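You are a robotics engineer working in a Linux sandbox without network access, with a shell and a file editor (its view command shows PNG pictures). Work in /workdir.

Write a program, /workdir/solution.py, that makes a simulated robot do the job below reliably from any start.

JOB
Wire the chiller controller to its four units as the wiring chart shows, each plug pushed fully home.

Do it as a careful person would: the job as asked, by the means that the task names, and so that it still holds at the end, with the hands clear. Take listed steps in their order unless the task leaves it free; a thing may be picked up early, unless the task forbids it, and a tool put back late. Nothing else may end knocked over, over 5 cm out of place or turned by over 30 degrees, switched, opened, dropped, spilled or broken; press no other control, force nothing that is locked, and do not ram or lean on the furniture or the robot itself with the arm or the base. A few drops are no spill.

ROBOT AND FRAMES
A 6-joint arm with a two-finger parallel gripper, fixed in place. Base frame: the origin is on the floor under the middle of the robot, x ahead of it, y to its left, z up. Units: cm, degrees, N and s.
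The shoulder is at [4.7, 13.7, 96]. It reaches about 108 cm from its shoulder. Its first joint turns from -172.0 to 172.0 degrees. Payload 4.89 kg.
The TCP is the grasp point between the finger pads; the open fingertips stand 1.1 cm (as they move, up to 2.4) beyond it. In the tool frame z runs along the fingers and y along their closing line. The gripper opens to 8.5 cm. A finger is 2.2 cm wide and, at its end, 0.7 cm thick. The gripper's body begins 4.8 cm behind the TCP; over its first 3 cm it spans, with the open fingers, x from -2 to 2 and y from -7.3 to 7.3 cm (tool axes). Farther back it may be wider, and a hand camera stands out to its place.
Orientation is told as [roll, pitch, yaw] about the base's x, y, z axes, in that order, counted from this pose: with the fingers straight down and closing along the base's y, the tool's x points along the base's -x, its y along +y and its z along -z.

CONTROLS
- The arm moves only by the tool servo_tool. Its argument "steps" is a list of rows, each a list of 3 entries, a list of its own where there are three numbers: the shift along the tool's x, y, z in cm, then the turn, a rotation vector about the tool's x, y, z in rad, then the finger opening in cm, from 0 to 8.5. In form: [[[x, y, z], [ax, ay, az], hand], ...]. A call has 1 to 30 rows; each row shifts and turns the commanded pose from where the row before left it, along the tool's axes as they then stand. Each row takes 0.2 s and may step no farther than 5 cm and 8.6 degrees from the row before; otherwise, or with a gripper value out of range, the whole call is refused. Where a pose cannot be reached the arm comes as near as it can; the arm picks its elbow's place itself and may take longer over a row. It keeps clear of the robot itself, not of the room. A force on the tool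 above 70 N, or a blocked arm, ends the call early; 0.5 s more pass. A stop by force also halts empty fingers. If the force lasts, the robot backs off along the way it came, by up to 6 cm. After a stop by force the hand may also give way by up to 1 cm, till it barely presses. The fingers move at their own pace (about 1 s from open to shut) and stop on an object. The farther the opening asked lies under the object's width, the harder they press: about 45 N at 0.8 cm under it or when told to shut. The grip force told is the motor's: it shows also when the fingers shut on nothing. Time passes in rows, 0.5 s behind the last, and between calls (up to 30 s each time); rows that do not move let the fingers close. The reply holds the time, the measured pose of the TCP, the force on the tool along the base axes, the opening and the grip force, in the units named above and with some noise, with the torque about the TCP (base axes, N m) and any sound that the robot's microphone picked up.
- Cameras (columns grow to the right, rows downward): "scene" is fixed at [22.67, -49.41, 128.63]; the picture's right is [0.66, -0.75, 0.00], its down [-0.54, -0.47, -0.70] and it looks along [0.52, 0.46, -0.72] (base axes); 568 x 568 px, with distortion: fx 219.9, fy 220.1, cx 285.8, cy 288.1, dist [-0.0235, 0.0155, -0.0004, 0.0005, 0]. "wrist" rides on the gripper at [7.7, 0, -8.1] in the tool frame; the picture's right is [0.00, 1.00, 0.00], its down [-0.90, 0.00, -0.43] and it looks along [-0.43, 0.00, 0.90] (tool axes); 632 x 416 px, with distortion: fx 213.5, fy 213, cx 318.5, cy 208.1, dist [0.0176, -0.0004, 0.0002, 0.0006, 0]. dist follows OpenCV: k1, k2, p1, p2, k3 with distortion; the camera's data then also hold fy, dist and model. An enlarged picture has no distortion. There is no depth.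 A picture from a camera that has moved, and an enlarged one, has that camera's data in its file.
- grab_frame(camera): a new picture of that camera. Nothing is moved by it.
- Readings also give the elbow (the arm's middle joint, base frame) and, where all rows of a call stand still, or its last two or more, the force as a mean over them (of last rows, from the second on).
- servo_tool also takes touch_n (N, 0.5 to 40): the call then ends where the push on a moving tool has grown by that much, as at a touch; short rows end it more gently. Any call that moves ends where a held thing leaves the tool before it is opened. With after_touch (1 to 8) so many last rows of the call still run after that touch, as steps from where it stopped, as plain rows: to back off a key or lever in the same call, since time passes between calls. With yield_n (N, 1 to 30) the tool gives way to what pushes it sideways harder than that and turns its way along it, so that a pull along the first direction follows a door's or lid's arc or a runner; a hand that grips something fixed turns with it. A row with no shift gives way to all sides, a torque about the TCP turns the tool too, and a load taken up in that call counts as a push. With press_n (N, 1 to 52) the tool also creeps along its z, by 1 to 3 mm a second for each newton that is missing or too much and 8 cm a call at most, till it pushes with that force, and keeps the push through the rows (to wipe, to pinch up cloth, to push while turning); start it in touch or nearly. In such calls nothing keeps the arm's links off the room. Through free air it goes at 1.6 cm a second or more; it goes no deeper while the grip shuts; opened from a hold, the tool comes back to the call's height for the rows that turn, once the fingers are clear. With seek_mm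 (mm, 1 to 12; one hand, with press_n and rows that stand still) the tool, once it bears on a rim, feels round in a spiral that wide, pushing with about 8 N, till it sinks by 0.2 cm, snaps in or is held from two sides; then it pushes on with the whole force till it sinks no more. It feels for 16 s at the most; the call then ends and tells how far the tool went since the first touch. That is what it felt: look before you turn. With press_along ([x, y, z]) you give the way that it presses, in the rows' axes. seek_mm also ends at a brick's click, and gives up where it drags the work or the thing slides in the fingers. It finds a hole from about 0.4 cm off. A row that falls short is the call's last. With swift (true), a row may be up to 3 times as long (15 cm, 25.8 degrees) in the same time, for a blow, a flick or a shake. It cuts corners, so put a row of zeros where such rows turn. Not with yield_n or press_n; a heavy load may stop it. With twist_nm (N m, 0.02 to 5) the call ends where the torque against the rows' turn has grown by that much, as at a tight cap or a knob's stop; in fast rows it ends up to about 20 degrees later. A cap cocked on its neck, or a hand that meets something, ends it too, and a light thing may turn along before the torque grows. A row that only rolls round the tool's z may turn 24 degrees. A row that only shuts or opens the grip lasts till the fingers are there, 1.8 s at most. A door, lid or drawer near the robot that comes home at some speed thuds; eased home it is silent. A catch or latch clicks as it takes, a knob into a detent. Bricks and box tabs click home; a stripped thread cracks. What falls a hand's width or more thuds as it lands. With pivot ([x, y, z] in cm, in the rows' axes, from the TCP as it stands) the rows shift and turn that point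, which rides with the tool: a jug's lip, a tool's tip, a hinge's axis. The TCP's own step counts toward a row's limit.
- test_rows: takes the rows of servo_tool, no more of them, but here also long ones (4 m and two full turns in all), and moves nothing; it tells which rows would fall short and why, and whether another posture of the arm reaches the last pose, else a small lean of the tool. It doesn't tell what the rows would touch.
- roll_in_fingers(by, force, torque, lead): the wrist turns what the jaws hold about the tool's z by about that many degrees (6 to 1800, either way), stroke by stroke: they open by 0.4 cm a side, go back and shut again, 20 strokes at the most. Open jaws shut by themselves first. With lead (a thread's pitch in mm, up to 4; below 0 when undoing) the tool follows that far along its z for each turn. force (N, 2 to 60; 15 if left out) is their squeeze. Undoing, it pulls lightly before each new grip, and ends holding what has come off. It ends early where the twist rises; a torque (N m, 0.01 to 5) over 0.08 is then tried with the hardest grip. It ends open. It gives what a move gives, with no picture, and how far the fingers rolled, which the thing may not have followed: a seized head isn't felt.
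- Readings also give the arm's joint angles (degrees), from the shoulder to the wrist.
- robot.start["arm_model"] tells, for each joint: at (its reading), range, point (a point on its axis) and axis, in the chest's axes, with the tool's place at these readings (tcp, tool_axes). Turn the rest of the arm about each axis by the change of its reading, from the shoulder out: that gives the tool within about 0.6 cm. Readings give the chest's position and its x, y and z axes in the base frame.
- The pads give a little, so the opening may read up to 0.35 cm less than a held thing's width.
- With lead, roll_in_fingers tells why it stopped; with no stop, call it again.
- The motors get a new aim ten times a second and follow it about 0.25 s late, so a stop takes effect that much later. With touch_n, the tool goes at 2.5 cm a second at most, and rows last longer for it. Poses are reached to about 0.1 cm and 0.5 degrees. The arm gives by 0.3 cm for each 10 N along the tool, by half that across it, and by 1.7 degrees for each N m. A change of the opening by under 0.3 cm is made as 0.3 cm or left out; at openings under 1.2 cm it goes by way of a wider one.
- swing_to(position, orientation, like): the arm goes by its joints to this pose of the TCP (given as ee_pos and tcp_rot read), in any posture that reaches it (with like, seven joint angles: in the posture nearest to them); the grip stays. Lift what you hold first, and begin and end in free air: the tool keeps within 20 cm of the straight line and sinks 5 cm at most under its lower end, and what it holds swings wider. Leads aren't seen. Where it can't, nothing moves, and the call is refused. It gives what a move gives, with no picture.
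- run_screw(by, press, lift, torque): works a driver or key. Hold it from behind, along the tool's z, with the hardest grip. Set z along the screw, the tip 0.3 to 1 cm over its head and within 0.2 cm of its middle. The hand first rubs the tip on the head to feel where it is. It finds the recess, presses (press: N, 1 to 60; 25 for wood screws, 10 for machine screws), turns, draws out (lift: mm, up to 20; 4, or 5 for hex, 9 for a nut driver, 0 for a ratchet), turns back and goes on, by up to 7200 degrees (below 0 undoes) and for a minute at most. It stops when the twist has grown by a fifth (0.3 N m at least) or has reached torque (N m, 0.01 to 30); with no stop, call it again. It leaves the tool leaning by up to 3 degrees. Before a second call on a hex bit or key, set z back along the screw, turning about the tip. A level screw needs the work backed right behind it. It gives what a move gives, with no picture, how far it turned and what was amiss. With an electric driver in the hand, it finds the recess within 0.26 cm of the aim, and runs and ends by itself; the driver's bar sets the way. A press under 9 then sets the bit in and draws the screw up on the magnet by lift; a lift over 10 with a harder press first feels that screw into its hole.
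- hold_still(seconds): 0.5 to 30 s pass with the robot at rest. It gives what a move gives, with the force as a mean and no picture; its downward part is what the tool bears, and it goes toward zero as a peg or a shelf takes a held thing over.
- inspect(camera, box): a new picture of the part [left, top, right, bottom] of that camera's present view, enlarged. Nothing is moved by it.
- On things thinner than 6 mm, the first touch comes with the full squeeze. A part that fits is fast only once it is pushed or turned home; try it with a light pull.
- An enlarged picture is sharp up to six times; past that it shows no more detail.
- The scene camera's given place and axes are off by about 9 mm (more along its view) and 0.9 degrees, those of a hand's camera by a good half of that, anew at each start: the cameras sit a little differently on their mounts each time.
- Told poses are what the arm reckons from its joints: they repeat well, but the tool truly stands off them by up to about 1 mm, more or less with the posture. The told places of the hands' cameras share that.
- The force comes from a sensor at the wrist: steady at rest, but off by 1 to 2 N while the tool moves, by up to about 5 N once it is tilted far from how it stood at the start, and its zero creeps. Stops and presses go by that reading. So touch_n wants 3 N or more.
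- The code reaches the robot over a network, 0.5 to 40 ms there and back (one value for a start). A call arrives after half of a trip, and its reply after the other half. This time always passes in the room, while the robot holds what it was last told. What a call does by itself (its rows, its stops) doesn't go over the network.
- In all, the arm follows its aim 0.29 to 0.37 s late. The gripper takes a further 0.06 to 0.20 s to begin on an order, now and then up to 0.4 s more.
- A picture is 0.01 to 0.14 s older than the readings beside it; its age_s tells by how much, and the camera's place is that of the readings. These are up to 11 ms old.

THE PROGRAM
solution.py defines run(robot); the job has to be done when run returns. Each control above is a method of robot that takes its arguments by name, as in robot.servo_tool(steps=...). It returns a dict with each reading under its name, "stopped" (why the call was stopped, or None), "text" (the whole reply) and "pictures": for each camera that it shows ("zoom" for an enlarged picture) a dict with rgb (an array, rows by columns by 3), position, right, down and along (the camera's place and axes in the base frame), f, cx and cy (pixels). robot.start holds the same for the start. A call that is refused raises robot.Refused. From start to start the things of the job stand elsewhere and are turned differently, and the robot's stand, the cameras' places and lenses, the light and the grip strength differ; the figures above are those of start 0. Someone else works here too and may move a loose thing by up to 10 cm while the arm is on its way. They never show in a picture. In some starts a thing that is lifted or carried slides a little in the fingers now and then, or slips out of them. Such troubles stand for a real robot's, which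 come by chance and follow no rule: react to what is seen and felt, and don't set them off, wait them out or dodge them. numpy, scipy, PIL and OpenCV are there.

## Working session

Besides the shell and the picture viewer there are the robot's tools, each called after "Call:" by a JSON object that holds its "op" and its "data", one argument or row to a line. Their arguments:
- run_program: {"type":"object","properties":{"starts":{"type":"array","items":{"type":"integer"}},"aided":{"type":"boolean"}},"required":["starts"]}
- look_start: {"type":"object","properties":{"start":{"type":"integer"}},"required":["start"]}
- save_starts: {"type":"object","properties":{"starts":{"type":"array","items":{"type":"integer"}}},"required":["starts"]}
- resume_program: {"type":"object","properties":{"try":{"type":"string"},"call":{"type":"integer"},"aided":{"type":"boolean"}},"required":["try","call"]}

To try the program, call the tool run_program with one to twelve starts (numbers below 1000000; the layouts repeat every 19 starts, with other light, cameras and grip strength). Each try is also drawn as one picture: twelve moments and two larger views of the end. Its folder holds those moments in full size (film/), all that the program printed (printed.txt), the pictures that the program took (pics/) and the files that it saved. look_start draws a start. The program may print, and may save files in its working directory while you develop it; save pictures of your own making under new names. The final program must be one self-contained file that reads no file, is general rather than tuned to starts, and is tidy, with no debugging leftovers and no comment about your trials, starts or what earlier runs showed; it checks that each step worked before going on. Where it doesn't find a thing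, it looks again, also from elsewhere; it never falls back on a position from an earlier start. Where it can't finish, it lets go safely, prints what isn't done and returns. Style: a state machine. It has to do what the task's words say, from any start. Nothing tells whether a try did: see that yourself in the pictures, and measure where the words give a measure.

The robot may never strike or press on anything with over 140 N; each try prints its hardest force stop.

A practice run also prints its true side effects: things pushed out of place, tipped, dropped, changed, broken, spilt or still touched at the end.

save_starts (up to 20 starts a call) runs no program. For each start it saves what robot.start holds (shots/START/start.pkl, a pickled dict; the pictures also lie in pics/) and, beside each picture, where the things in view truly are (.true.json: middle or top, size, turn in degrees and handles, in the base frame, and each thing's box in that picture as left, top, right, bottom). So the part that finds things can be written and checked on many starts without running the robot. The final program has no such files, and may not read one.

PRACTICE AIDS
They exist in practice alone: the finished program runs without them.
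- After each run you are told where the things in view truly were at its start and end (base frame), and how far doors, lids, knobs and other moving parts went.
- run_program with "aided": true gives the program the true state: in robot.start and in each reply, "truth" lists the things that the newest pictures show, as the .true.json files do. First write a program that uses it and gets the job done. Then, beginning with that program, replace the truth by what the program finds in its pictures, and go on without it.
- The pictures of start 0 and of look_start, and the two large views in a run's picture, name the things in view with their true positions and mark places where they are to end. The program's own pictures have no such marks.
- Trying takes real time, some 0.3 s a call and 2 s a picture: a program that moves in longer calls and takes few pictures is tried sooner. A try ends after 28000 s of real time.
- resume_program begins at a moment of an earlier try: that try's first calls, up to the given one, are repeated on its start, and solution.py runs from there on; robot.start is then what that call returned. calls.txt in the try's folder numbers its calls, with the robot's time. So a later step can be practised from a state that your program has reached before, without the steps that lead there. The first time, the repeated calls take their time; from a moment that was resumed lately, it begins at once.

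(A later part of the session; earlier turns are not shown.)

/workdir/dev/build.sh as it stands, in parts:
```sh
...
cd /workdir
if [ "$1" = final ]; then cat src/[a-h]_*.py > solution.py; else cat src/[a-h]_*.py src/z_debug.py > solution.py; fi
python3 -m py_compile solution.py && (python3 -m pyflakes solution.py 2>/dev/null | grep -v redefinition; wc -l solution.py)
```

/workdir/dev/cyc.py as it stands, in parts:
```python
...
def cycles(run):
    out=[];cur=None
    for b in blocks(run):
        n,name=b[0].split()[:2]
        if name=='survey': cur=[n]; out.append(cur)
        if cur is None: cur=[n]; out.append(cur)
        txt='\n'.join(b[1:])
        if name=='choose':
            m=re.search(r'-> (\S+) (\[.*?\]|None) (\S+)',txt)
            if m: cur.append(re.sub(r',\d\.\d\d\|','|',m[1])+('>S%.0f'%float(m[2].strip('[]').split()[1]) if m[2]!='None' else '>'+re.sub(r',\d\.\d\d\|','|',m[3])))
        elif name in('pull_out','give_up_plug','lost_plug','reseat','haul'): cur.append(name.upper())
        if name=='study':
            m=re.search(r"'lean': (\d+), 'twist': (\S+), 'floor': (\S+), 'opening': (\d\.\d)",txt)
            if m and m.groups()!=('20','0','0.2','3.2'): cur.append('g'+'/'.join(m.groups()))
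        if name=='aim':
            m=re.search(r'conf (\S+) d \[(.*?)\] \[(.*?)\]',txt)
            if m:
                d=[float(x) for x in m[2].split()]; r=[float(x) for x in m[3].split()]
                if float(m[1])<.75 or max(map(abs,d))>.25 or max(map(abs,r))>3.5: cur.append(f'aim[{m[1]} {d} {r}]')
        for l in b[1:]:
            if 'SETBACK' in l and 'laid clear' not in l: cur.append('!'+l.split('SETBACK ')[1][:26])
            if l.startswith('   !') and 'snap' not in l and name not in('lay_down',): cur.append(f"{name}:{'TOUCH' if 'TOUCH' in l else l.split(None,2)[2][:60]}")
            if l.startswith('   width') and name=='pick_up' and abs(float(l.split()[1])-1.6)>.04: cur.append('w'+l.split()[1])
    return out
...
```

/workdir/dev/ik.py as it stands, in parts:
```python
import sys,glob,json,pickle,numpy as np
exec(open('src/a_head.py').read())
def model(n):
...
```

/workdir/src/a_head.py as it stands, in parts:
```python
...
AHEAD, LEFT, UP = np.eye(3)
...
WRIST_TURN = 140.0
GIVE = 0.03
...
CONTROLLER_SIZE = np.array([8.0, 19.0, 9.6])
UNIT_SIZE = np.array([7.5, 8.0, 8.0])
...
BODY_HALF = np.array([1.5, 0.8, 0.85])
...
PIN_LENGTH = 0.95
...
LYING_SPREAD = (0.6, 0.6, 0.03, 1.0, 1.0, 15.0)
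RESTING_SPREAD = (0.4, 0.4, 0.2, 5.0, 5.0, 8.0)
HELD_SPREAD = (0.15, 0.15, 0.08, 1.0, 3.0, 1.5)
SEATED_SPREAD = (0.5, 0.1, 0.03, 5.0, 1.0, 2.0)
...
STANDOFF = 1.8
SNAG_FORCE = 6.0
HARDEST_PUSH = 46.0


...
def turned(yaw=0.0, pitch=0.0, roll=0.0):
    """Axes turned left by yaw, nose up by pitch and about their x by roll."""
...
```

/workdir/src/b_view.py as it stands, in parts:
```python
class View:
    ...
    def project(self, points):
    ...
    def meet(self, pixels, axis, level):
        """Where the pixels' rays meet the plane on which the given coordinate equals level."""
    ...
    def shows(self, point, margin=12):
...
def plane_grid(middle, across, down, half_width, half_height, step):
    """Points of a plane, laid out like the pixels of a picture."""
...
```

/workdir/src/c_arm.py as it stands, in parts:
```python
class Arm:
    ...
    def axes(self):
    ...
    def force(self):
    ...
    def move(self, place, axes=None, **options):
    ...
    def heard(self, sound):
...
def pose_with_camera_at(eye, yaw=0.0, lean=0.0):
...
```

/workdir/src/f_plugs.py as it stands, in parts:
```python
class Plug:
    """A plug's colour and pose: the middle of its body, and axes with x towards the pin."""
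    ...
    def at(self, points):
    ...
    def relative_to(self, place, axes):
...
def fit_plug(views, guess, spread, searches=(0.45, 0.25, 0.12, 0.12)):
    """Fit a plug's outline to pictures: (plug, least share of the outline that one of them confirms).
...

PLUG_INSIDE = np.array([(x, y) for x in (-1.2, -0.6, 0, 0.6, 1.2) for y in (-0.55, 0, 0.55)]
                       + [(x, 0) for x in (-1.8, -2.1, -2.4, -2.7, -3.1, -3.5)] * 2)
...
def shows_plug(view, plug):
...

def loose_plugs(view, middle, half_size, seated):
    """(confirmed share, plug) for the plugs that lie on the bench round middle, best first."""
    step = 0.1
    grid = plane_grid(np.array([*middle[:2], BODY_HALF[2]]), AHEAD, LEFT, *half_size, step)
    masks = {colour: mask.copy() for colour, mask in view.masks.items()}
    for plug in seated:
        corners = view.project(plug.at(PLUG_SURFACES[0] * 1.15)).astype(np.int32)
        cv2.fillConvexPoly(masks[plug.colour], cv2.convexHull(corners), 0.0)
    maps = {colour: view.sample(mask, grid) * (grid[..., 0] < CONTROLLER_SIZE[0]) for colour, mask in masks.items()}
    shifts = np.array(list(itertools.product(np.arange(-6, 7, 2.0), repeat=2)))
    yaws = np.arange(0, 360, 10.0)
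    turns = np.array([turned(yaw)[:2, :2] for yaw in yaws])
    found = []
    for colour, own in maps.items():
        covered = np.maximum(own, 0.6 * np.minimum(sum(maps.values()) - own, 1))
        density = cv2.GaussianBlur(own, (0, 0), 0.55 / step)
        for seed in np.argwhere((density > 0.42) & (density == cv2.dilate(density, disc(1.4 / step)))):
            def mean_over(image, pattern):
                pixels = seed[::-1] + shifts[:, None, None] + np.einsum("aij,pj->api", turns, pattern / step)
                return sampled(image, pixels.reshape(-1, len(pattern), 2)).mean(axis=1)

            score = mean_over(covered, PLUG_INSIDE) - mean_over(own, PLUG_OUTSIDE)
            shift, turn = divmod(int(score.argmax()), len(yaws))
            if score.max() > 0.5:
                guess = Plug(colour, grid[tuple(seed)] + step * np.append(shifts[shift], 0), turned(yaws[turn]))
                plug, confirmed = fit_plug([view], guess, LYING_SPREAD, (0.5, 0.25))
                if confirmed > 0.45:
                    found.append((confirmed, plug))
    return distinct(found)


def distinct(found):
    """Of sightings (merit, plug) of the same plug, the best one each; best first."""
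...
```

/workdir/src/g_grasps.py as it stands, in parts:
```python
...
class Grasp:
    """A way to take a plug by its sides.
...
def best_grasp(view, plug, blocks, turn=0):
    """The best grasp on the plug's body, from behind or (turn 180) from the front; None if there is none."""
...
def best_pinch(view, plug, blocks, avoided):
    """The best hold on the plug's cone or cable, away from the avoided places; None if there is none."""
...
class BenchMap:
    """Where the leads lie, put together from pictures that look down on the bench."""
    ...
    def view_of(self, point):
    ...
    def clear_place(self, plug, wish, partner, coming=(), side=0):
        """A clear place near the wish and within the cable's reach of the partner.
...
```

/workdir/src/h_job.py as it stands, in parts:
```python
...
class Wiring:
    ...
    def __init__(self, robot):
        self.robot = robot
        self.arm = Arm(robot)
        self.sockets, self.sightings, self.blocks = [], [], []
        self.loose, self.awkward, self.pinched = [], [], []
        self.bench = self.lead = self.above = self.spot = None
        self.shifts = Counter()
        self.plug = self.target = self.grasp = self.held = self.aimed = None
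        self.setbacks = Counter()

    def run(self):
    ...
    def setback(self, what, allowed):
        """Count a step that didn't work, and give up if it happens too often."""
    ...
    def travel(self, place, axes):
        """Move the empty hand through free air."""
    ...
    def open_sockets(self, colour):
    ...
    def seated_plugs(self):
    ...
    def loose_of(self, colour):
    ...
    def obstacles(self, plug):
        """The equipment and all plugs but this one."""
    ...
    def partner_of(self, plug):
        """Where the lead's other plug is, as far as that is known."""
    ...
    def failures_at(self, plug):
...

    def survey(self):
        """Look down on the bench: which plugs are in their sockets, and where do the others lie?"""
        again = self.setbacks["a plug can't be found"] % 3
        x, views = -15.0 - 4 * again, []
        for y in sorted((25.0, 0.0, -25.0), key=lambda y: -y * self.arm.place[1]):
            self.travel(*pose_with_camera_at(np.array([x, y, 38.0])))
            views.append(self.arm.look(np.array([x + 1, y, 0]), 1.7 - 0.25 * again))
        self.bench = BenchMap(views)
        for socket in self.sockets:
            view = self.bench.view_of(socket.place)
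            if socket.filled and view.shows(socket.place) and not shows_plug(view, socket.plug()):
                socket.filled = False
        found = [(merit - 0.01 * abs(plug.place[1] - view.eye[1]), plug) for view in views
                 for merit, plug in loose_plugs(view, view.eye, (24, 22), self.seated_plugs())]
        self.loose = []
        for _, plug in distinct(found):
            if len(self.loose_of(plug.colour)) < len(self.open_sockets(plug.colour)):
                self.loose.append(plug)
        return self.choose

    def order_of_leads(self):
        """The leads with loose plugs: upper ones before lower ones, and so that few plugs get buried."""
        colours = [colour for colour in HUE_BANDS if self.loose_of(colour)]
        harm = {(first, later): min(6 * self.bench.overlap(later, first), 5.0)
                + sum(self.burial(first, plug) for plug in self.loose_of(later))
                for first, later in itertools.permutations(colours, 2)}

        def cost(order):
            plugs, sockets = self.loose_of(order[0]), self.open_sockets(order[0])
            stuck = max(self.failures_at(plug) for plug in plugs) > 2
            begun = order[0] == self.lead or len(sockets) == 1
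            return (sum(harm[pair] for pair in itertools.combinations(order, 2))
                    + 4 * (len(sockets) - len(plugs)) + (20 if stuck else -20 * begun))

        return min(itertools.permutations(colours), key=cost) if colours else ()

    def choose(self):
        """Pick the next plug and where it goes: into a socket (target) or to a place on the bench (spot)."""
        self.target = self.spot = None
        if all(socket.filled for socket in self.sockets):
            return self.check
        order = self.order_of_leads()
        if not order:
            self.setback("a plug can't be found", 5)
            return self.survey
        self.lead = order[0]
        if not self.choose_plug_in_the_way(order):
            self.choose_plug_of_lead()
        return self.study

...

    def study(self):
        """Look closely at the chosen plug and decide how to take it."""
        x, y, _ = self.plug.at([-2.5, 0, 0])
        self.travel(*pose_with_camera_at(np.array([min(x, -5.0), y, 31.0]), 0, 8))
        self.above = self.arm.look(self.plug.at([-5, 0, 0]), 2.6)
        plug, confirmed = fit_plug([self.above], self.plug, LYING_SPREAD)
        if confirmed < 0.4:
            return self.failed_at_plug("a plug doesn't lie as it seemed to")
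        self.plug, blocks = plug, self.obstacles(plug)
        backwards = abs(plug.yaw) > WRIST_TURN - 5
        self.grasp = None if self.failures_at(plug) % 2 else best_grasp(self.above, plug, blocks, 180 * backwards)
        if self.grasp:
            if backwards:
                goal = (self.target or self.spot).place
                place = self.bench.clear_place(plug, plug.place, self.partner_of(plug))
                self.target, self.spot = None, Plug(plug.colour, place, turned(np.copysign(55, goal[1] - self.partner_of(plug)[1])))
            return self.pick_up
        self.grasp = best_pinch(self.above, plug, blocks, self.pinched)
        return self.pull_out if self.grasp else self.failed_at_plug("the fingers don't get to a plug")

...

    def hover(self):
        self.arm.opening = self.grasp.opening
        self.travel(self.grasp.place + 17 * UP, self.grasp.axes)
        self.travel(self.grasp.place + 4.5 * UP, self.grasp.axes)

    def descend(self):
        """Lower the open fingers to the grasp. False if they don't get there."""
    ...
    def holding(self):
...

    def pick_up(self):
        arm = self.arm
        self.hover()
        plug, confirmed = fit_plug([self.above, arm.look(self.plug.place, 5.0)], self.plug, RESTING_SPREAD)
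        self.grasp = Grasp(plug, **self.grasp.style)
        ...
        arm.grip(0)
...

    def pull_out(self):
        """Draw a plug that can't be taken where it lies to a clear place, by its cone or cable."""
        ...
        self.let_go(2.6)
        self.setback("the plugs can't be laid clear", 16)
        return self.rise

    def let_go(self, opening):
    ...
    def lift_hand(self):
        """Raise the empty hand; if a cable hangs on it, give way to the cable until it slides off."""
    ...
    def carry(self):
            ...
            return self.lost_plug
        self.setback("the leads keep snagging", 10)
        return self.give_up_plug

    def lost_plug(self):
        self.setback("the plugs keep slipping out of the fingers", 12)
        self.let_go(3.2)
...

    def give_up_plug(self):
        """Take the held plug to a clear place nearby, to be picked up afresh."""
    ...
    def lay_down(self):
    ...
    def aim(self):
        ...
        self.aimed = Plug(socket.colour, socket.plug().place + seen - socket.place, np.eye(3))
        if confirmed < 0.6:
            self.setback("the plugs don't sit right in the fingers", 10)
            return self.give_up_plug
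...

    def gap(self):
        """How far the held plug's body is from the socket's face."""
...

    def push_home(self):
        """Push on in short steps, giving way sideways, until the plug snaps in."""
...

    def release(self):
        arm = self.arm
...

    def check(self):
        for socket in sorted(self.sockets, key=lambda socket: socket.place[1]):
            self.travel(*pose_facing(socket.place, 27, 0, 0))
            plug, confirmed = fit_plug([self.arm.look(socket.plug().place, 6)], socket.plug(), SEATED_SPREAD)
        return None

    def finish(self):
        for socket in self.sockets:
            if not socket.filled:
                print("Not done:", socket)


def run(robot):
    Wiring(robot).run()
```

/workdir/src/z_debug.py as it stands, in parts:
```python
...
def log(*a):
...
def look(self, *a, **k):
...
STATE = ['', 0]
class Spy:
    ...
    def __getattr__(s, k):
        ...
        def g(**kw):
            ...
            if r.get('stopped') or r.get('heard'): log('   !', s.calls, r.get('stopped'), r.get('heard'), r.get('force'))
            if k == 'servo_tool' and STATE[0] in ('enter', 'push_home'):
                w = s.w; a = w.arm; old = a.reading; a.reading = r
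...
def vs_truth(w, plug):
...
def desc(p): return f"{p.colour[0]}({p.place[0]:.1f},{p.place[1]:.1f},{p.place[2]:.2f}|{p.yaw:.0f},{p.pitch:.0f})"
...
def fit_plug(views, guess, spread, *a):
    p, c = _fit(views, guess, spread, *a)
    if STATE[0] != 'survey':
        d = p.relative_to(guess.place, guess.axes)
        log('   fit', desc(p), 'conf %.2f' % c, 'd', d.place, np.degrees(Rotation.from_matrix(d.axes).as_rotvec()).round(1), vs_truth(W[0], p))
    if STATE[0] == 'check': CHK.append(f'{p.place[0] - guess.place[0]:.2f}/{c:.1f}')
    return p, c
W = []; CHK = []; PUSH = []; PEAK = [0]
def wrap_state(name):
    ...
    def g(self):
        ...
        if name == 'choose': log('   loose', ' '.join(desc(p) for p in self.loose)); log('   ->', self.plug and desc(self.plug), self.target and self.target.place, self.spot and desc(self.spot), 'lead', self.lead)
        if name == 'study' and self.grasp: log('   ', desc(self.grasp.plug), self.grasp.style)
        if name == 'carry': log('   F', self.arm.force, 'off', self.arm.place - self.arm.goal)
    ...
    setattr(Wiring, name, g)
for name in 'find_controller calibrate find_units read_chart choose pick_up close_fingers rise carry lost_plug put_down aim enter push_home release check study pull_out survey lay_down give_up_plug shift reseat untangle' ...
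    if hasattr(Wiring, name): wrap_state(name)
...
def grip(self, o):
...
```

View /tmp/m.png

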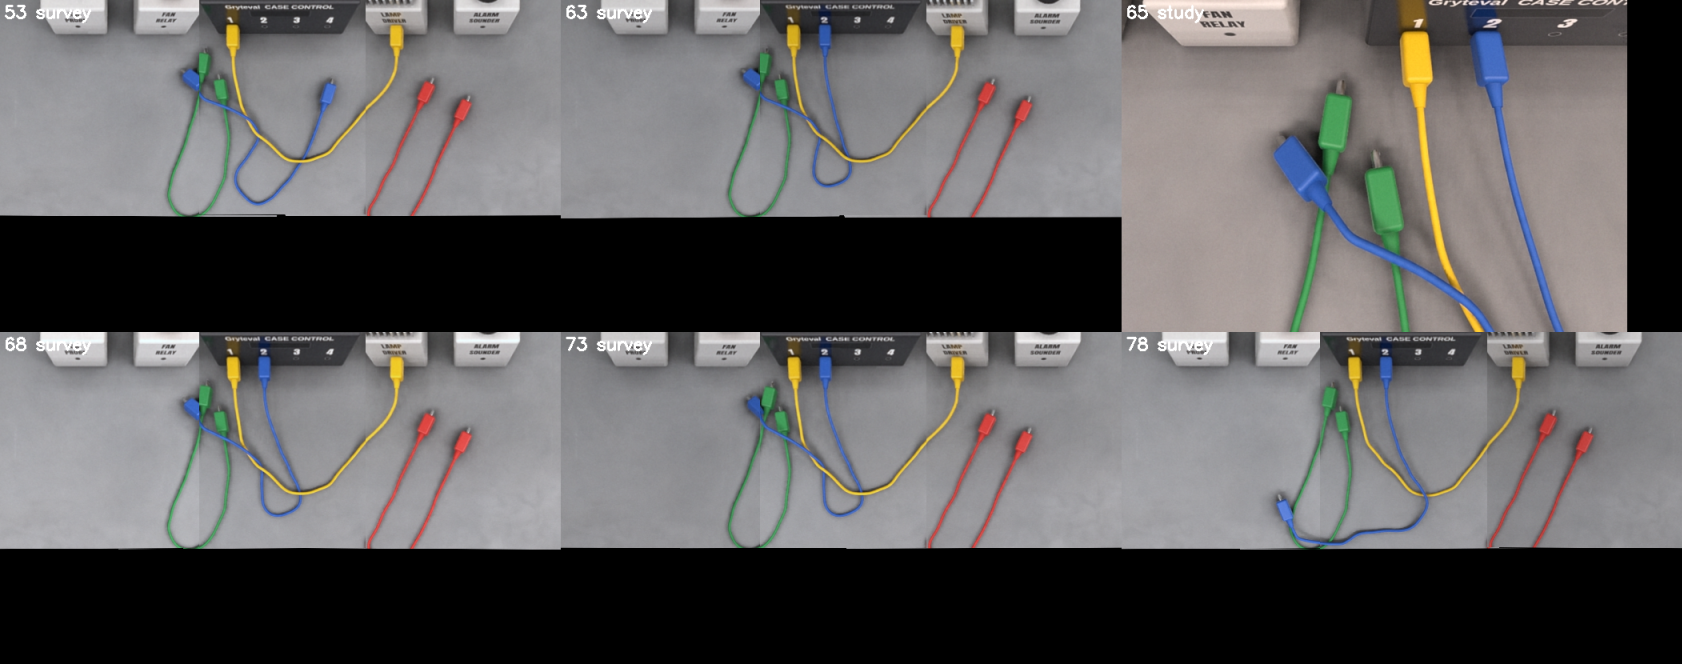

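```bash
cd /workdir && python3 - <<'EOF'
import re
def sub(path, old, new, count=1):
    s = open(path).read()
    assert s.count(old) >= 1, (path, old)
    open(path, 'w').write(s.replace(old, new, count))

sub('src/a_head.py', '''RESTING_SPREAD = (0.4, 0.4, 0.2, 5.0, 5.0, 8.0)''', '''RESTING_SPREAD = (0.5, 0.5, 0.5, 12.0, 15.0, 10.0)''')
sub('src/a_head.py', '''HARDEST_PUSH = 46.0''', '''HARDEST_PUSH = 46.0
WIDEST_SEATED_GAP = 0.16''')

s = open('src/c_arm.py').read()
s = re.sub(r'    def seek\(self.*?\n\n(?=    def heard)', '', s, flags=re.S)
open('src/c_arm.py', 'w').write(s)

sub('src/f_plugs.py', '''PLUG_INSIDE =''', '''def fit_resting_plug(views, lying):
    """Like fit_plug, for a plug that the first picture shows so, but that may be propped up by cables."""
    sight = views[0].project(lying.place)
    guesses = [Plug(lying.colour, views[0].meet(sight, 2, height)[0], turned(lying.yaw, pitch))
               for height, pitch in ((0.85, 0), (1.4, -25), (1.6, 0), (2.4, -30), (2.4, 0), (3.2, 0), (4.2, 0))]
    return max((fit_plug(views, guess, RESTING_SPREAD) for guess in guesses), key=lambda fit: round(fit[1], 1))


PLUG_INSIDE =''')
sub('src/f_plugs.py', '''def loose_plugs(view, middle, half_size, seated):
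    """(confirmed share, plug) for the plugs that lie on the bench round middle, best first."""
    step = 0.1
    grid = plane_grid(np.array([*middle[:2], BODY_HALF[2]]), AHEAD, LEFT, *half_size, step)''',
'''def loose_plugs(view, seated):
    """(confirmed share, plug) for what may be a loose plug on the bench under the camera, best first."""
    step = 0.1
    grid = plane_grid(np.array([*view.eye[:2], BODY_HALF[2]]), AHEAD, LEFT, 26, 22, step)''')
sub('src/f_plugs.py', '''(grid[..., 0] < CONTROLLER_SIZE[0])''', '''(grid[..., 0] < CONTROLLER_SIZE[0] + 2)''')
sub('src/f_plugs.py', '''            if score.max() > 0.5:
                guess = Plug(colour, grid[tuple(seed)] + step * np.append(shifts[shift], 0), turned(yaws[turn]))
                plug, confirmed = fit_plug([view], guess, LYING_SPREAD, (0.5, 0.25))
                if confirmed > 0.45:
                    found.append((confirmed, plug))
''', '''            guess = Plug(colour, grid[tuple(seed)] + step * np.append(shifts[shift], 0), turned(yaws[turn]))
            plug, confirmed = fit_plug([view], guess, LYING_SPREAD, (0.5, 0.25))
            found.append((confirmed * min(2 * score.max(), 1), plug))
''')
sub('src/f_plugs.py', '''"""(confirmed share, plug) for what may be''', '''"""(merit, plug) for what may be''')

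h = 'src/h_job.py'
s = open(h).read()
a, b = s.index('    def survey(self):'), s.index('    def order_of_leads(self):')
s = s[:a] + '''    def gaps_between_boxes(self):
        first, second, third, fourth = (socket.place[1] for socket in self.sockets[4:])
        edge = (CONTROLLER_SIZE[1] - UNIT_SIZE[1]) / 2
        return [(first + second) / 2, (second + edge) / 2, (third - edge) / 2, (third + fourth) / 2]

    def survey(self):
        """Look down on the bench: which plugs are in their sockets, and where do the others lie?

        While a plug is missing, look from other places, and take less certain sightings too."""
        back, outward, zoom = ((14, 0, 1.7), (7, 0, 1.4), (22, 11, 1.4))[self.searches % 3]
        views = []
        for y in sorted(self.gaps_between_boxes(), key=lambda y: -y * self.arm.place[1]):
            eye = np.array([-back, y + np.sign(y) * outward * (abs(y) > 15), 38.0])
            self.travel(*pose_with_camera_at(eye))
            views.append(self.arm.look(eye * [1, 1, 0] + AHEAD, zoom))
        self.bench = BenchMap(views)
        for socket in self.sockets:
            view = self.bench.view_of(socket.place)
            if socket.filled and view.shows(socket.place) and not shows_plug(view, socket.plug()):
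                socket.filled = False
        found = [(merit - 0.01 * abs(plug.place[1] - view.eye[1]), plug) for view in views
                 for merit, plug in loose_plugs(view, self.seated_plugs()) if merit > 0.45 - 0.08 * self.searches]
        self.loose = []
        for _, plug in distinct(found):
            if len(self.loose_of(plug.colour)) < len(self.open_sockets(plug.colour)):
                self.loose.append(plug)
        if len(self.loose) + len(self.seated_plugs()) < len(self.sockets) and self.searches < 3:
            self.searches += 1
            return self.survey
        self.searches = 0
        return self.choose

''' + s[b:]
s = s.replace('''        self.shifts = Counter()
''', '''        self.shifts, self.searches = Counter(), 0
''').replace("self.bench = self.lead = self.above = self.spot = None", "self.bench = self.lead = self.views = self.spot = None")
s = s.replace('''self.setback("a plug can't be found", 5)''', '''self.setback("a plug can't be found", 2)''')

a, b = s.index('    def study(self):'), s.index('    def hover(self):')
s = s[:a] + '''    def look_down(self, eye, point, zoom):
        """An enlarged picture of the point, from about there but clear of the equipment."""
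        self.travel(*pose_with_camera_at(np.array([min(eye[0], -5.0), eye[1], 31.0]), 0, 8))
        return self.arm.look(point, zoom)

    def study(self):
        """Look closely at the chosen plug, from its side and from above, and decide how to take it."""
        plug, failures = self.plug, self.failures_at(self.plug)
        side = np.sign(-plug.axes[:, 1] @ [2.0, 0.5 * np.sign(plug.place[1]), 0]) * (-1) ** (failures // 2)
        aslant = self.look_down(plug.at([-1, 17 * side, 0]), plug.place + UP, 4.5)
        above = self.look_down(plug.at([-2.5, 0, 0]), plug.at([-5, 0, 0]), 2.6)
        lying = fit_plug([above], plug, LYING_SPREAD)[0]
        if not shows_plug(above, lying) and not failures:
            return self.failed_at_plug("a plug doesn't lie as it seemed to")
        self.views = [above, aslant]
        plug, confirmed = fit_resting_plug(self.views, lying)
        self.plug = plug = plug if confirmed > 0.45 else lying
        backwards = abs(plug.yaw) > WRIST_TURN - 5
        if confirmed > 0.45 and failures % 2 == 0:
            self.grasp = best_grasp(above, plug, self.obstacles(plug), 180 * backwards)
            if self.grasp:
                return self.turn_round if backwards else self.pick_up
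        self.grasp = best_pinch(above, plug, self.obstacles(plug), self.pinched)
        return self.pull_out if self.grasp else self.failed_at_plug("the fingers don't get to a plug")

    def turn_round(self):
        """A plug that points backwards is taken from the front, and first laid down turned round."""
        goal, partner = (self.target or self.spot).place, self.partner_of(self.plug)
        place = self.bench.clear_place(self.plug, self.plug.place, partner)
        self.target, self.spot = None, Plug(self.plug.colour, place, turned(np.copysign(55, goal[1] - partner[1])))
        return self.pick_up

    def failed_at_plug(self, what):
        self.awkward.append(self.plug)
        self.setback(what, 20)
        return self.rise

''' + s[b:]

a, b = s.index('    def pick_up(self):'), s.index('    def pull_out(self):')
s = s[:a] + '''    def grip_plug(self):
        """Shut the fingers on the plug. If they don't hold it, open them again and return False."""
        self.held = self.grasp.aligned.relative_to(self.arm.place, self.arm.axes)
        self.held.place[1] = 0.0
        self.arm.grip(0)
        if not self.holding():
            self.let_go(self.grasp.opening)
        return self.held is not None

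    def pick_up(self):
        self.hover()
        plug, confirmed = fit_plug([*self.views, self.arm.look(self.plug.place, 5.0)], self.plug, RESTING_SPREAD)
        self.grasp = Grasp(plug, **self.grasp.style)
        if confirmed < 0.4 or not self.descend():
            return self.failed_at_plug("the fingers don't get to a plug")
        return self.carry if self.grip_plug() else self.failed_at_plug("a plug can't be gripped")

''' + s[b:]
s = s.replace('''self.setback("the plugs can't be laid clear", 16)''', '''self.setback("the plugs can't be laid clear", 25)''')
s = s.replace('''self.setback("the leads keep snagging", 10)''', '''self.setback("the leads keep snagging", 15)''')
s = s.replace('''slipping out of the fingers", 12)''', '''slipping out of the fingers", 20)''')
s = s.replace('''        if confirmed < 0.6:
            self.setback("the plugs don't sit right in the fingers", 10)''', '''        if confirmed < 0.45:
            self.setback("the plugs don't sit right in the fingers", 15)''')

a, b = s.index('    def push_home(self):'), s.index('    def release(self):')
s = s[:a] + '''    def push(self):
        """Push on in short steps, giving way sideways, and ease off again. True if the plug snapped in."""
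        arm, snapped, idle = self.arm, False, self.arm.force[0]
        for _ in range(18):
            push = idle - arm.force[0]
            on_face = push > 10 and self.gap() > PIN_LENGTH - 0.2
            if (push > 15) if snapped else (on_face or push > HARDEST_PUSH or self.gap() < -0.55):
                break
            arm.move(arm.goal + 0.2 * AHEAD + GIVE / 2 * arm.force * [0, 1, 1], rest=3)
            snapped = snapped or arm.heard("snap")
        for _ in range(2):
            arm.move(arm.goal + GIVE * (arm.force + 2 * AHEAD) * [1, 0.4, 0.4], step=0.3, rest=3)
        return snapped

    def push_home(self):
        if self.push():
            self.target.filled = True
            return self.release
        self.arm.move(self.arm.goal - (PIN_LENGTH + STANDOFF) * AHEAD, step=0.4)
        self.setback("the plugs don't go home", 12)
        return self.give_up_plug

''' + s[b:]

a, b = s.index('    def check(self):'), s.index('def run(robot):')
s = s[:a] + '''    def check(self):
        """Look closely at every plug in its socket."""
        for socket in sorted(self.sockets, key=lambda socket: -socket.place[1] * np.sign(self.arm.place[1])):
            home = socket.plug()
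            view = self.look_down(home.place, home.place, 6)
            fits = [fit_plug([view], socket.plug(gap), SEATED_SPREAD) for gap in (0.0, 0.6)]
            plug, confirmed = max(fits, key=lambda fit: round(fit[1], 1))
            if not shows_plug(view, plug):
                socket.filled = False
            elif home.place[0] - plug.place[0] > WIDEST_SEATED_GAP and self.shifts[socket] < 2:
                self.shifts[socket] += 1
                self.plug, self.target = plug, socket
                return self.push_again
        return None if all(socket.filled for socket in self.sockets) else self.survey

    def push_again(self):
        """Grip a plug that stands off its socket and push it home."""
        self.grasp, self.aimed = Grasp(self.plug, opening=2.7), self.target.plug()
        self.hover()
        if self.descend() and self.grip_plug():
            self.push()
        else:
            self.target.filled = False
        return self.release

    def finish(self):
        """Put down what is in the hand, take the hand clear and tell what isn't done."""
        if self.held:
            self.give_up_plug()
            self.lay_down()
        if self.blocks:
            self.lift_hand()
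        if not any(socket.colour for socket in self.sockets):
            print("Not done: none of the leads is wired")
        for socket in self.sockets:
            if socket.colour and not socket.filled:
                print("Not done:", socket)


''' + s[b:]
open(h, 'w').write(s)

z = 'src/z_debug.py'
s = open(z).read()
s = s.replace("give_up_plug shift reseat untangle", "give_up_plug turn_round push_again")
s = s.replace('''    if STATE[0] != 'survey':
        d = p''', '''    if STATE[0] not in ('survey', 'study', 'check'):
        d = p''')
s = s.replace('''    if STATE[0] == 'check': CHK.append(f'{p.place[0] - guess.place[0]:.2f}/{c:.1f}')
    return p, c
''', '''    if STATE[0] == 'check' and guess.place[0] > -1.9: CHK.append(f'{p.place[0] - guess.place[0]:.2f}/{c:.1f}')
    return p, c
_rest = fit_resting_plug
def fit_resting_plug(views, lying):
    p, c = _rest(views, lying)
    log('   rest', desc(p), 'conf %.2f' % c, 'roll %.0f' % np.degrees(np.arcsin(p.axes[2, 1])), vs_truth(W[0], p))
    return p, c
''')
s = s.replace("if name == 'study' and self.grasp:", "if name == 'study' and nxt.__name__ != 'rise':")
s = s.replace("STATE[0] in ('enter', 'push_home')", "STATE[0] in ('enter', 'push_home') or k == 'servo_tool' and STATE[0] == 'push_again' and s.w.held")
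open(z, 'w').write(s)
EOF
sed -i "s/elif name in('pull_out','give_up_plug','lost_plug','reseat','haul')/elif name in('pull_out','give_up_plug','lost_plug','push_again','turn_round')/" dev/cyc.py
python3 - <<'EOF'
s=open('/workdir/dev/cyc.py').read()
s=s.replace("""        if name=='aim':""","""        if name=='study':
            m=re.search(r'rest \\S+,(\\S+)\\|\\S+,(\\S+)\\) conf (\\S+)',txt)
            if m and (float(m[1])>1.1 or abs(float(m[2]))>6 or float(m[3])<.6): cur.append(f'z{m[1]}/p{m[2]}/c{m[3]}')
        if name=='survey' and len(out)>1 and len(out[-2])==1 and out[-2][0]!='1': cur.append('RESURVEY')
        if name=='aim':""")
open('/workdir/dev/cyc.py','w').write(s)
EOF
dev/build.sh
```

```text
1519 solution.py
```

Call:
{"op": "run_program", "data": {
  "starts": [6,14,3,4,5,8,9,10],
  "aided": true
}}

```text
start 6: the program ran to its end; ended at 1824 s after 1002 calls; force stops 1, the hardest at 70 N; side effects: none; picture: runs/013_start6/film.png
truly, at the start (base frame, cm): red lead middle [33.7, -53.1, 74.3]; red plug middle [43.0, -62.4, 74.8], turned -148.0 degrees; red plug middle [37.9, -65.5, 74.8], turned -148.0 degrees; blue lead middle [46.3, -44.6, 74.3]; blue plug middle [57.3, -51.7, 74.8], turned -136.0 degrees; blue plug middle [53.0, -55.9, 74.8], turned -136.0 degrees; yellow lead middle [64.2, -22.1, 74.5]; yellow plug middle [77.1, -23.7, 74.8], turned -111.0 degrees; yellow plug middle [75.3, -29.4, 74.9], turned -113.0 degrees; green lead middle [69.4, -25.0, 74.3]; green plug middle [74.4, -37.1, 74.8], turned -172.0 degrees; green plug middle [68.4, -37.9, 74.8], turned -170.0 degrees
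truly, at the end (base frame, cm): red lead middle [63.1, -36.0, 75.6]; red plug middle [79.8, -34.5, 77.1], turned -136.0 degrees; red plug middle [62.5, -52.0, 77.0], turned -136.0 degrees; blue lead middle [69.9, -31.6, 75.7]; blue plug middle [88.3, -26.2, 77.0], turned -133.0 degrees; blue plug middle [68.6, -45.8, 77.0], turned -133.0 degrees; yellow lead middle [59.7, -42.2, 75.5]; yellow plug middle [71.8, -42.7, 77.0], turned -136.0 degrees; yellow plug middle [54.4, -59.9, 77.0], turned -138.0 degrees; green lead middle [65.5, -35.6, 75.2]; green plug middle [75.4, -40.1, 74.8], turned 151.0 degrees; green plug middle [50.4, -48.4, 75.4], turned 143.0 degrees; wiring chart middle [81.1, -71.2, 87.3], turned -135.0 degrees
Stopped: the plugs can't be laid clear
Not done: the green lead's plug at the controller
Not done: the green lead's plug at its unit
CHECK 
PUSH 19 17 19 21 23 20 20
SUMMARY filled 6 {'the leads keep snagging': 1, "the plugs can't be laid clear": 26} cpu 76

start 14: the program ran to its end; ended at 1080 s after 596 calls; force stops 0; side effects: none; picture: runs/013_start14/film.png
truly, at the start (base frame, cm): red lead middle [39.4, -39.5, 74.3]; red plug middle [46.5, -50.5, 74.8], turned -161.0 degrees; red plug middle [40.8, -52.5, 74.8], turned -161.0 degrees; blue lead middle [56.5, -26.3, 74.3]; blue plug middle [62.6, -37.8, 74.8], turned -165.0 degrees; blue plug middle [56.8, -39.4, 74.8], turned -165.0 degrees; yellow lead middle [65.9, -18.9, 74.6]; yellow plug middle [78.2, -19.6, 74.8], turned -106.0 degrees; yellow plug middle [78.1, -25.1, 74.8], turned -114.0 degrees; green lead middle [64.4, -22.1, 74.6]; green plug middle [74.2, -30.7, 74.8], turned -150.0 degrees; green plug middle [69.1, -34.2, 74.8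], turned -139.0 degrees
truly, at the end (base frame, cm): red lead middle [63.4, -28.2, 75.2]; red plug middle [79.9, -27.6, 77.0], turned -135.0 degrees; red plug middle [62.5, -44.9, 76.9], turned -135.0 degrees; blue lead middle [70.8, -23.2, 75.2]; blue plug middle [88.3, -19.1, 77.0], turned -134.0 degrees; blue plug middle [68.7, -38.7, 77.0], turned -136.0 degrees; yellow lead middle [55.9, -36.0, 75.0]; yellow plug middle [71.7, -35.6, 76.9], turned -134.0 degrees; yellow plug middle [54.4, -53.0, 77.0], turned -136.0 degrees; green lead middle [49.1, -43.9, 75.1]; green plug middle [65.6, -41.8, 77.0], turned -135.0 degrees; green plug middle [45.9, -61.5, 77.0], turned -135.0 degrees; wiring chart middle [82.2, -60.4, 87.3], turned -130.0 degrees
CHECK 0.01/1.0 0.03/1.0 -0.09/0.9 -0.02/1.0 -0.01/1.0 -0.07/0.9 0.01/1.0 0.02/1.0
PUSH 17 12 20 16 13 11 15 18
SUMMARY filled 8 {"the plugs can't be laid clear": 5} cpu 37

start 3: the program ran to its end; ended at 1700 s after 952 calls; force stops 0; side effects: none; picture: runs/013_start3/film.png
truly, at the start (base frame, cm): red lead middle [38.2, -45.8, 74.3]; red plug middle [51.2, -46.6, 74.8], turned -107.0 degrees; red plug middle [49.5, -52.3, 74.8], turned -107.0 degrees; blue lead middle [66.0, -21.4, 74.6]; blue plug middle [74.5, -31.8, 74.9], turned -149.0 degrees; blue plug middle [68.7, -33.8, 74.8], turned -150.0 degrees; yellow lead middle [74.8, -7.8, 74.3]; yellow plug middle [87.3, -11.7, 74.8], turned -120.0 degrees; yellow plug middle [84.3, -16.9, 74.8], turned -120.0 degrees; green lead middle [68.9, -19.7, 74.4]; green plug middle [81.5, -22.9, 74.8], turned -122.0 degrees; green plug middle [78.9, -28.1, 74.8], turned -118.0 degrees
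truly, at the end (base frame, cm): red lead middle [73.4, -25.2, 75.4]; red plug middle [90.4, -24.1, 77.0], turned -134.0 degrees; red plug middle [73.1, -41.3, 76.9], turned -136.0 degrees; blue lead middle [81.5, -24.5, 75.4]; blue plug middle [98.8, -15.5, 77.0], turned -132.0 degrees; blue plug middle [79.2, -35.2, 76.9], turned -133.0 degrees; yellow lead middle [70.2, -35.2, 76.5]; yellow plug middle [82.3, -32.1, 77.1], turned -134.0 degrees; yellow plug middle [65.0, -49.4, 77.0], turned -136.0 degrees; green lead middle [65.1, -40.9, 77.4]; green plug middle [76.2, -38.3, 77.0], turned 45.0 degrees; green plug middle [56.6, -57.9, 77.0], turned -105.0 degrees; wiring chart middle [95.4, -52.9, 87.3], turned -138.0 degrees
CHECK -0.08/1.0 -0.03/1.0 -0.06/1.0 -0.08/0.9 0.00/1.0 -0.07/0.9 -0.07/1.0 -0.05/0.9
PUSH 14 13 16 14 16 24 22 13
SUMMARY filled 8 {"the plugs can't be laid clear": 6, 'the leads keep snagging': 8, "the fingers don't get to a plug": 1, 'the plugs keep slipping out of the fingers': 5} cpu 66

start 4: the program ran to its end; ended at 880 s after 487 calls; force stops 0; side effects: none; picture: runs/013_start4/film.png
truly, at the start (base frame, cm): red lead middle [42.6, -27.2, 74.3]; red plug middle [49.0, -38.7, 74.8], turned -164.0 degrees; red plug middle [43.2, -40.3, 74.8], turned -164.0 degrees; blue lead middle [54.5, -24.2, 74.3]; blue plug middle [66.7, -29.0, 74.8], turned -125.0 degrees; blue plug middle [63.3, -33.9, 74.8], turned -125.0 degrees; yellow lead middle [65.0, -0.2, 74.3]; yellow plug middle [77.6, -3.6, 74.8], turned -118.0 degrees; yellow plug middle [74.8, -8.9, 74.8], turned -118.0 degrees; green lead middle [69.2, -11.4, 74.3]; green plug middle [79.9, -19.6, 74.8], turned -149.0 degrees; green plug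 middle [74.7, -22.7, 74.8], turned -149.0 degrees
truly, at the end (base frame, cm): red lead middle [66.2, -18.4, 75.3]; red plug middle [83.4, -17.0, 77.0], turned -134.0 degrees; red plug middle [66.0, -34.3, 76.9], turned -135.0 degrees; blue lead middle [73.9, -12.3, 75.1]; blue plug middle [91.9, -8.5, 77.0], turned -134.0 degrees; blue plug middle [72.2, -28.1, 77.0], turned -135.0 degrees; yellow lead middle [59.9, -24.9, 75.1]; yellow plug middle [75.3, -25.0, 76.9], turned -135.0 degrees; yellow plug middle [58.0, -42.3, 77.0], turned -137.0 degrees; green lead middle [52.5, -33.3, 75.2]; green plug middle [69.1, -31.2, 77.0], turned -135.0 degrees; green plug middle [49.4, -50.9, 76.9], turned -135.0 degrees; wiring chart middle [87.0, -46.9, 87.3], turned -143.0 degrees
CHECK 0.02/1.0 -0.00/1.0 -0.08/1.0 -0.06/1.0 -0.01/1.0 -0.07/0.9 -0.03/1.0 -0.08/0.9
PUSH 19 21 20 18 12 22 17 14
SUMMARY filled 8 {"the plugs can't be laid clear": 1} cpu 28

start 5: the program ran to its end; ended at 1197 s after 670 calls; force stops 0; side effects: none; picture: runs/013_start5/film.png
truly, at the start (base frame, cm): red lead middle [29.2, -44.0, 74.3]; red plug middle [38.7, -53.1, 74.8], turned -147.0 degrees; red plug middle [33.6, -56.3, 74.8], turned -147.0 degrees; blue lead middle [36.0, -34.6, 74.3]; blue plug middle [48.8, -37.3, 74.8], turned -115.0 degrees; blue plug middle [46.3, -42.7, 74.8], turned -115.0 degrees; yellow lead middle [64.3, -17.8, 74.3]; yellow plug middle [77.4, -18.5, 74.8], turned -106.0 degrees; yellow plug middle [75.7, -24.3, 74.8], turned -106.0 degrees; green lead middle [52.4, -20.5, 74.3]; green plug middle [64.3, -25.8, 74.8], turned -127.0 degrees; green plug middle [60.7, -30.5, 74.8], turned -127.0 degrees; wiring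 chart middle [70.0, -64.1, 87.3], turned -134.0 degrees
truly, at the end (base frame, cm): red lead middle [54.6, -31.4, 75.8]; red plug middle [55.4, -44.9, 76.9], turned -135.0 degrees; blue lead middle [62.7, -23.8, 75.5]; blue plug middle [61.6, -38.7, 76.9], turned -135.0 degrees; yellow lead middle [50.4, -35.4, 75.9]; yellow plug middle [64.8, -35.6, 77.0], turned -136.0 degrees; yellow plug middle [47.3, -53.0, 77.0], turned -135.0 degrees; green lead middle [41.4, -44.2, 75.2]; green plug middle [58.5, -41.8, 77.0], turned -135.0 degrees; green plug middle [38.9, -61.5, 77.0], turned -136.0 degrees; wiring chart middle [70.0, -64.1, 87.3], turned -134.0 degrees
CHECK -0.09/1.0 -0.05/1.0 -0.03/1.0 -0.08/1.0 -0.02/1.0 -0.11/0.9 0.03/1.0 0.06/1.0
PUSH 14 10 20 14 22 13 19 12
SUMMARY filled 8 {'the leads keep snagging': 3, "the plugs can't be laid clear": 6} cpu 38

start 8: the program ran to its end; ended at 1120 s after 614 calls; force stops 0; side effects: none; picture: runs/013_start8/film.png
truly, at the start (base frame, cm): red lead middle [31.7, -44.6, 74.3]; red plug middle [43.6, -50.2, 74.8], turned -129.0 degrees; red plug middle [39.8, -54.9, 74.8], turned -129.0 degrees; blue lead middle [53.5, -29.9, 74.3]; blue plug middle [63.4, -38.4, 74.8], turned -144.0 degrees; blue plug middle [58.6, -41.9, 74.8], turned -144.0 degrees; yellow lead middle [68.7, -11.7, 74.3]; yellow plug middle [77.6, -21.3, 74.8], turned -150.0 degrees; yellow plug middle [72.4, -24.3, 74.8], turned -150.0 degrees; green lead middle [64.4, -30.0, 74.3]; green plug middle [75.6, -36.6, 74.8], turned -134.0 degrees; green plug middle [71.4, -40.9, 74.8], turned -134.0 degrees
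truly, at the end (base frame, cm): red lead middle [66.7, -31.9, 75.3]; red plug middle [83.4, -31.1, 77.0], turned -134.0 degrees; red plug middle [66.0, -48.5, 77.0], turned -136.0 degrees; blue lead middle [73.9, -28.2, 75.2]; blue plug middle [91.9, -22.6, 77.0], turned -134.0 degrees; blue plug middle [72.2, -42.3, 77.0], turned -135.0 degrees; yellow lead middle [58.7, -40.9, 75.1]; yellow plug middle [75.3, -39.2, 77.0], turned -134.0 degrees; green lead middle [56.5, -47.1, 75.5]; green plug middle [69.1, -45.3, 77.1], turned -136.0 degrees; wiring chart middle [85.0, -65.0, 87.3], turned -141.0 degrees; cracked impeller middle [126.3, -17.4, 75.4], turned -135.0 degrees
CHECK 0.02/1.0 -0.08/1.0 -0.17/0.9 -0.04/1.0 -0.03/1.0 -0.04/1.0 -0.07/1.0 -0.04/1.0 -0.08/0.9 -0.09/1.0 0.00/0.9
PUSH 14 21 10 16 20 22 19 19
SUMMARY filled 8 {"the plugs can't be laid clear": 4, 'the leads keep snagging': 1} cpu 38

start 9: the program ran to its end; ended at 971 s after 527 calls; force stops 0; side effects: none; picture: runs/013_start9/film.png
truly, at the start (base frame, cm): red lead middle [30.5, -47.0, 74.3]; red plug middle [42.8, -51.4, 74.8], turned -123.0 degrees; red plug middle [39.6, -56.5, 74.8], turned -123.0 degrees; blue lead middle [48.7, -23.3, 74.3]; blue plug middle [58.8, -31.6, 74.8], turned -143.0 degrees; blue plug middle [54.0, -35.2, 74.8], turned -143.0 degrees; yellow lead middle [79.8, -13.1, 74.3]; yellow plug middle [85.9, -24.7, 74.8], turned -166.0 degrees; yellow plug middle [80.0, -26.2, 74.8], turned -166.0 degrees; green lead middle [69.3, -20.9, 74.3]; green plug middle [76.5, -31.8, 74.8], turned -160.0 degrees; green plug middle [70.9, -33.9, 74.8], turned -160.0 degrees
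truly, at the end (base frame, cm): red lead middle [63.3, -28.4, 75.0]; red plug middle [62.5, -44.9, 77.0], turned -136.0 degrees; blue lead middle [71.0, -21.6, 75.2]; blue plug middle [68.7, -38.7, 77.0], turned -136.0 degrees; yellow lead middle [55.5, -36.2, 75.3]; yellow plug middle [71.8, -35.6, 77.0], turned -135.0 degrees; yellow plug middle [54.4, -53.0, 77.0], turned -135.0 degrees; green lead middle [48.5, -44.2, 75.1]; green plug middle [65.5, -41.8, 77.0], turned -134.0 degrees; green plug middle [45.9, -61.5, 76.9], turned -135.0 degrees; wiring chart middle [81.9, -58.6, 87.3], turned -140.0 degrees
CHECK 0.04/1.0 -0.03/1.0 0.01/1.0 0.00/1.0 -0.02/1.0 0.03/1.0 0.06/1.0 0.07/1.0
PUSH 14 20 19 13 22 16 12 22
SUMMARY filled 8 {"the plugs can't be laid clear": 3} cpu 29

start 10: the program ran to its end; ended at 2625 s after 1498 calls; force stops 0; side effects: none; picture: runs/013_start10/film.png
truly, at the start (base frame, cm): red lead middle [45.0, -34.0, 74.3]; red plug middle [53.8, -43.8, 74.8], turned -150.0 degrees; red plug middle [48.6, -46.7, 74.8], turned -152.0 degrees; blue lead middle [50.7, -27.7, 74.4]; blue plug middle [64.1, -29.1, 74.8], turned -109.0 degrees; blue plug middle [61.4, -34.4, 74.8], turned -106.0 degrees; yellow lead middle [63.3, 1.8, 74.3]; yellow plug middle [72.5, -7.4, 74.8], turned -148.0 degrees; yellow plug middle [67.4, -10.6, 74.8], turned -148.0 degrees; green lead middle [66.0, -12.9, 74.3]; green plug middle [77.0, -20.8, 74.8], turned -163.0 degrees; green plug middle [71.3, -22.5, 74.8], turned -163.0 degrees
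truly, at the end (base frame, cm): red lead middle [43.9, -32.7, 74.3]; red plug middle [54.6, -38.7, 74.8], turned -147.0 degrees; red plug middle [48.5, -46.6, 74.8], turned -152.0 degrees; blue lead middle [71.1, -14.4, 75.4]; blue plug middle [88.4, -12.0, 77.0], turned -135.0 degrees; blue plug middle [68.7, -31.7, 77.0], turned -136.0 degrees; yellow lead middle [78.1, -14.0, 74.9]; yellow plug middle [71.8, -28.4, 77.0], turned -137.0 degrees; yellow plug middle [75.1, -2.4, 75.0], turned 118.0 degrees; green lead middle [65.0, -13.1, 74.3]; green plug middle [72.9, -23.1, 74.9], turned 179.0 degrees; green plug middle [70.9, -22.5, 74.8], turned -166.0 degrees; new impeller middle [100.7, 29.4, 75.4], turned -135.0 degrees; scrap tray middle [112.5, 15.5, 75.5], turned -135.0 degrees
Stopped: the fingers don't get to a plug
Not done: the green lead's plug at the controller
Not done: the red lead's plug at the controller
Not done: the red lead's plug at its unit
Not done: the yellow lead's plug at its unit
Not done: the green lead's plug at its unit
CHECK 
PUSH 24 17 15
SUMMARY filled 3 {"the fingers don't get to a plug": 21, "the plugs can't be laid clear": 23, "a plug doesn't lie as it seemed to": 2} cpu 155
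```

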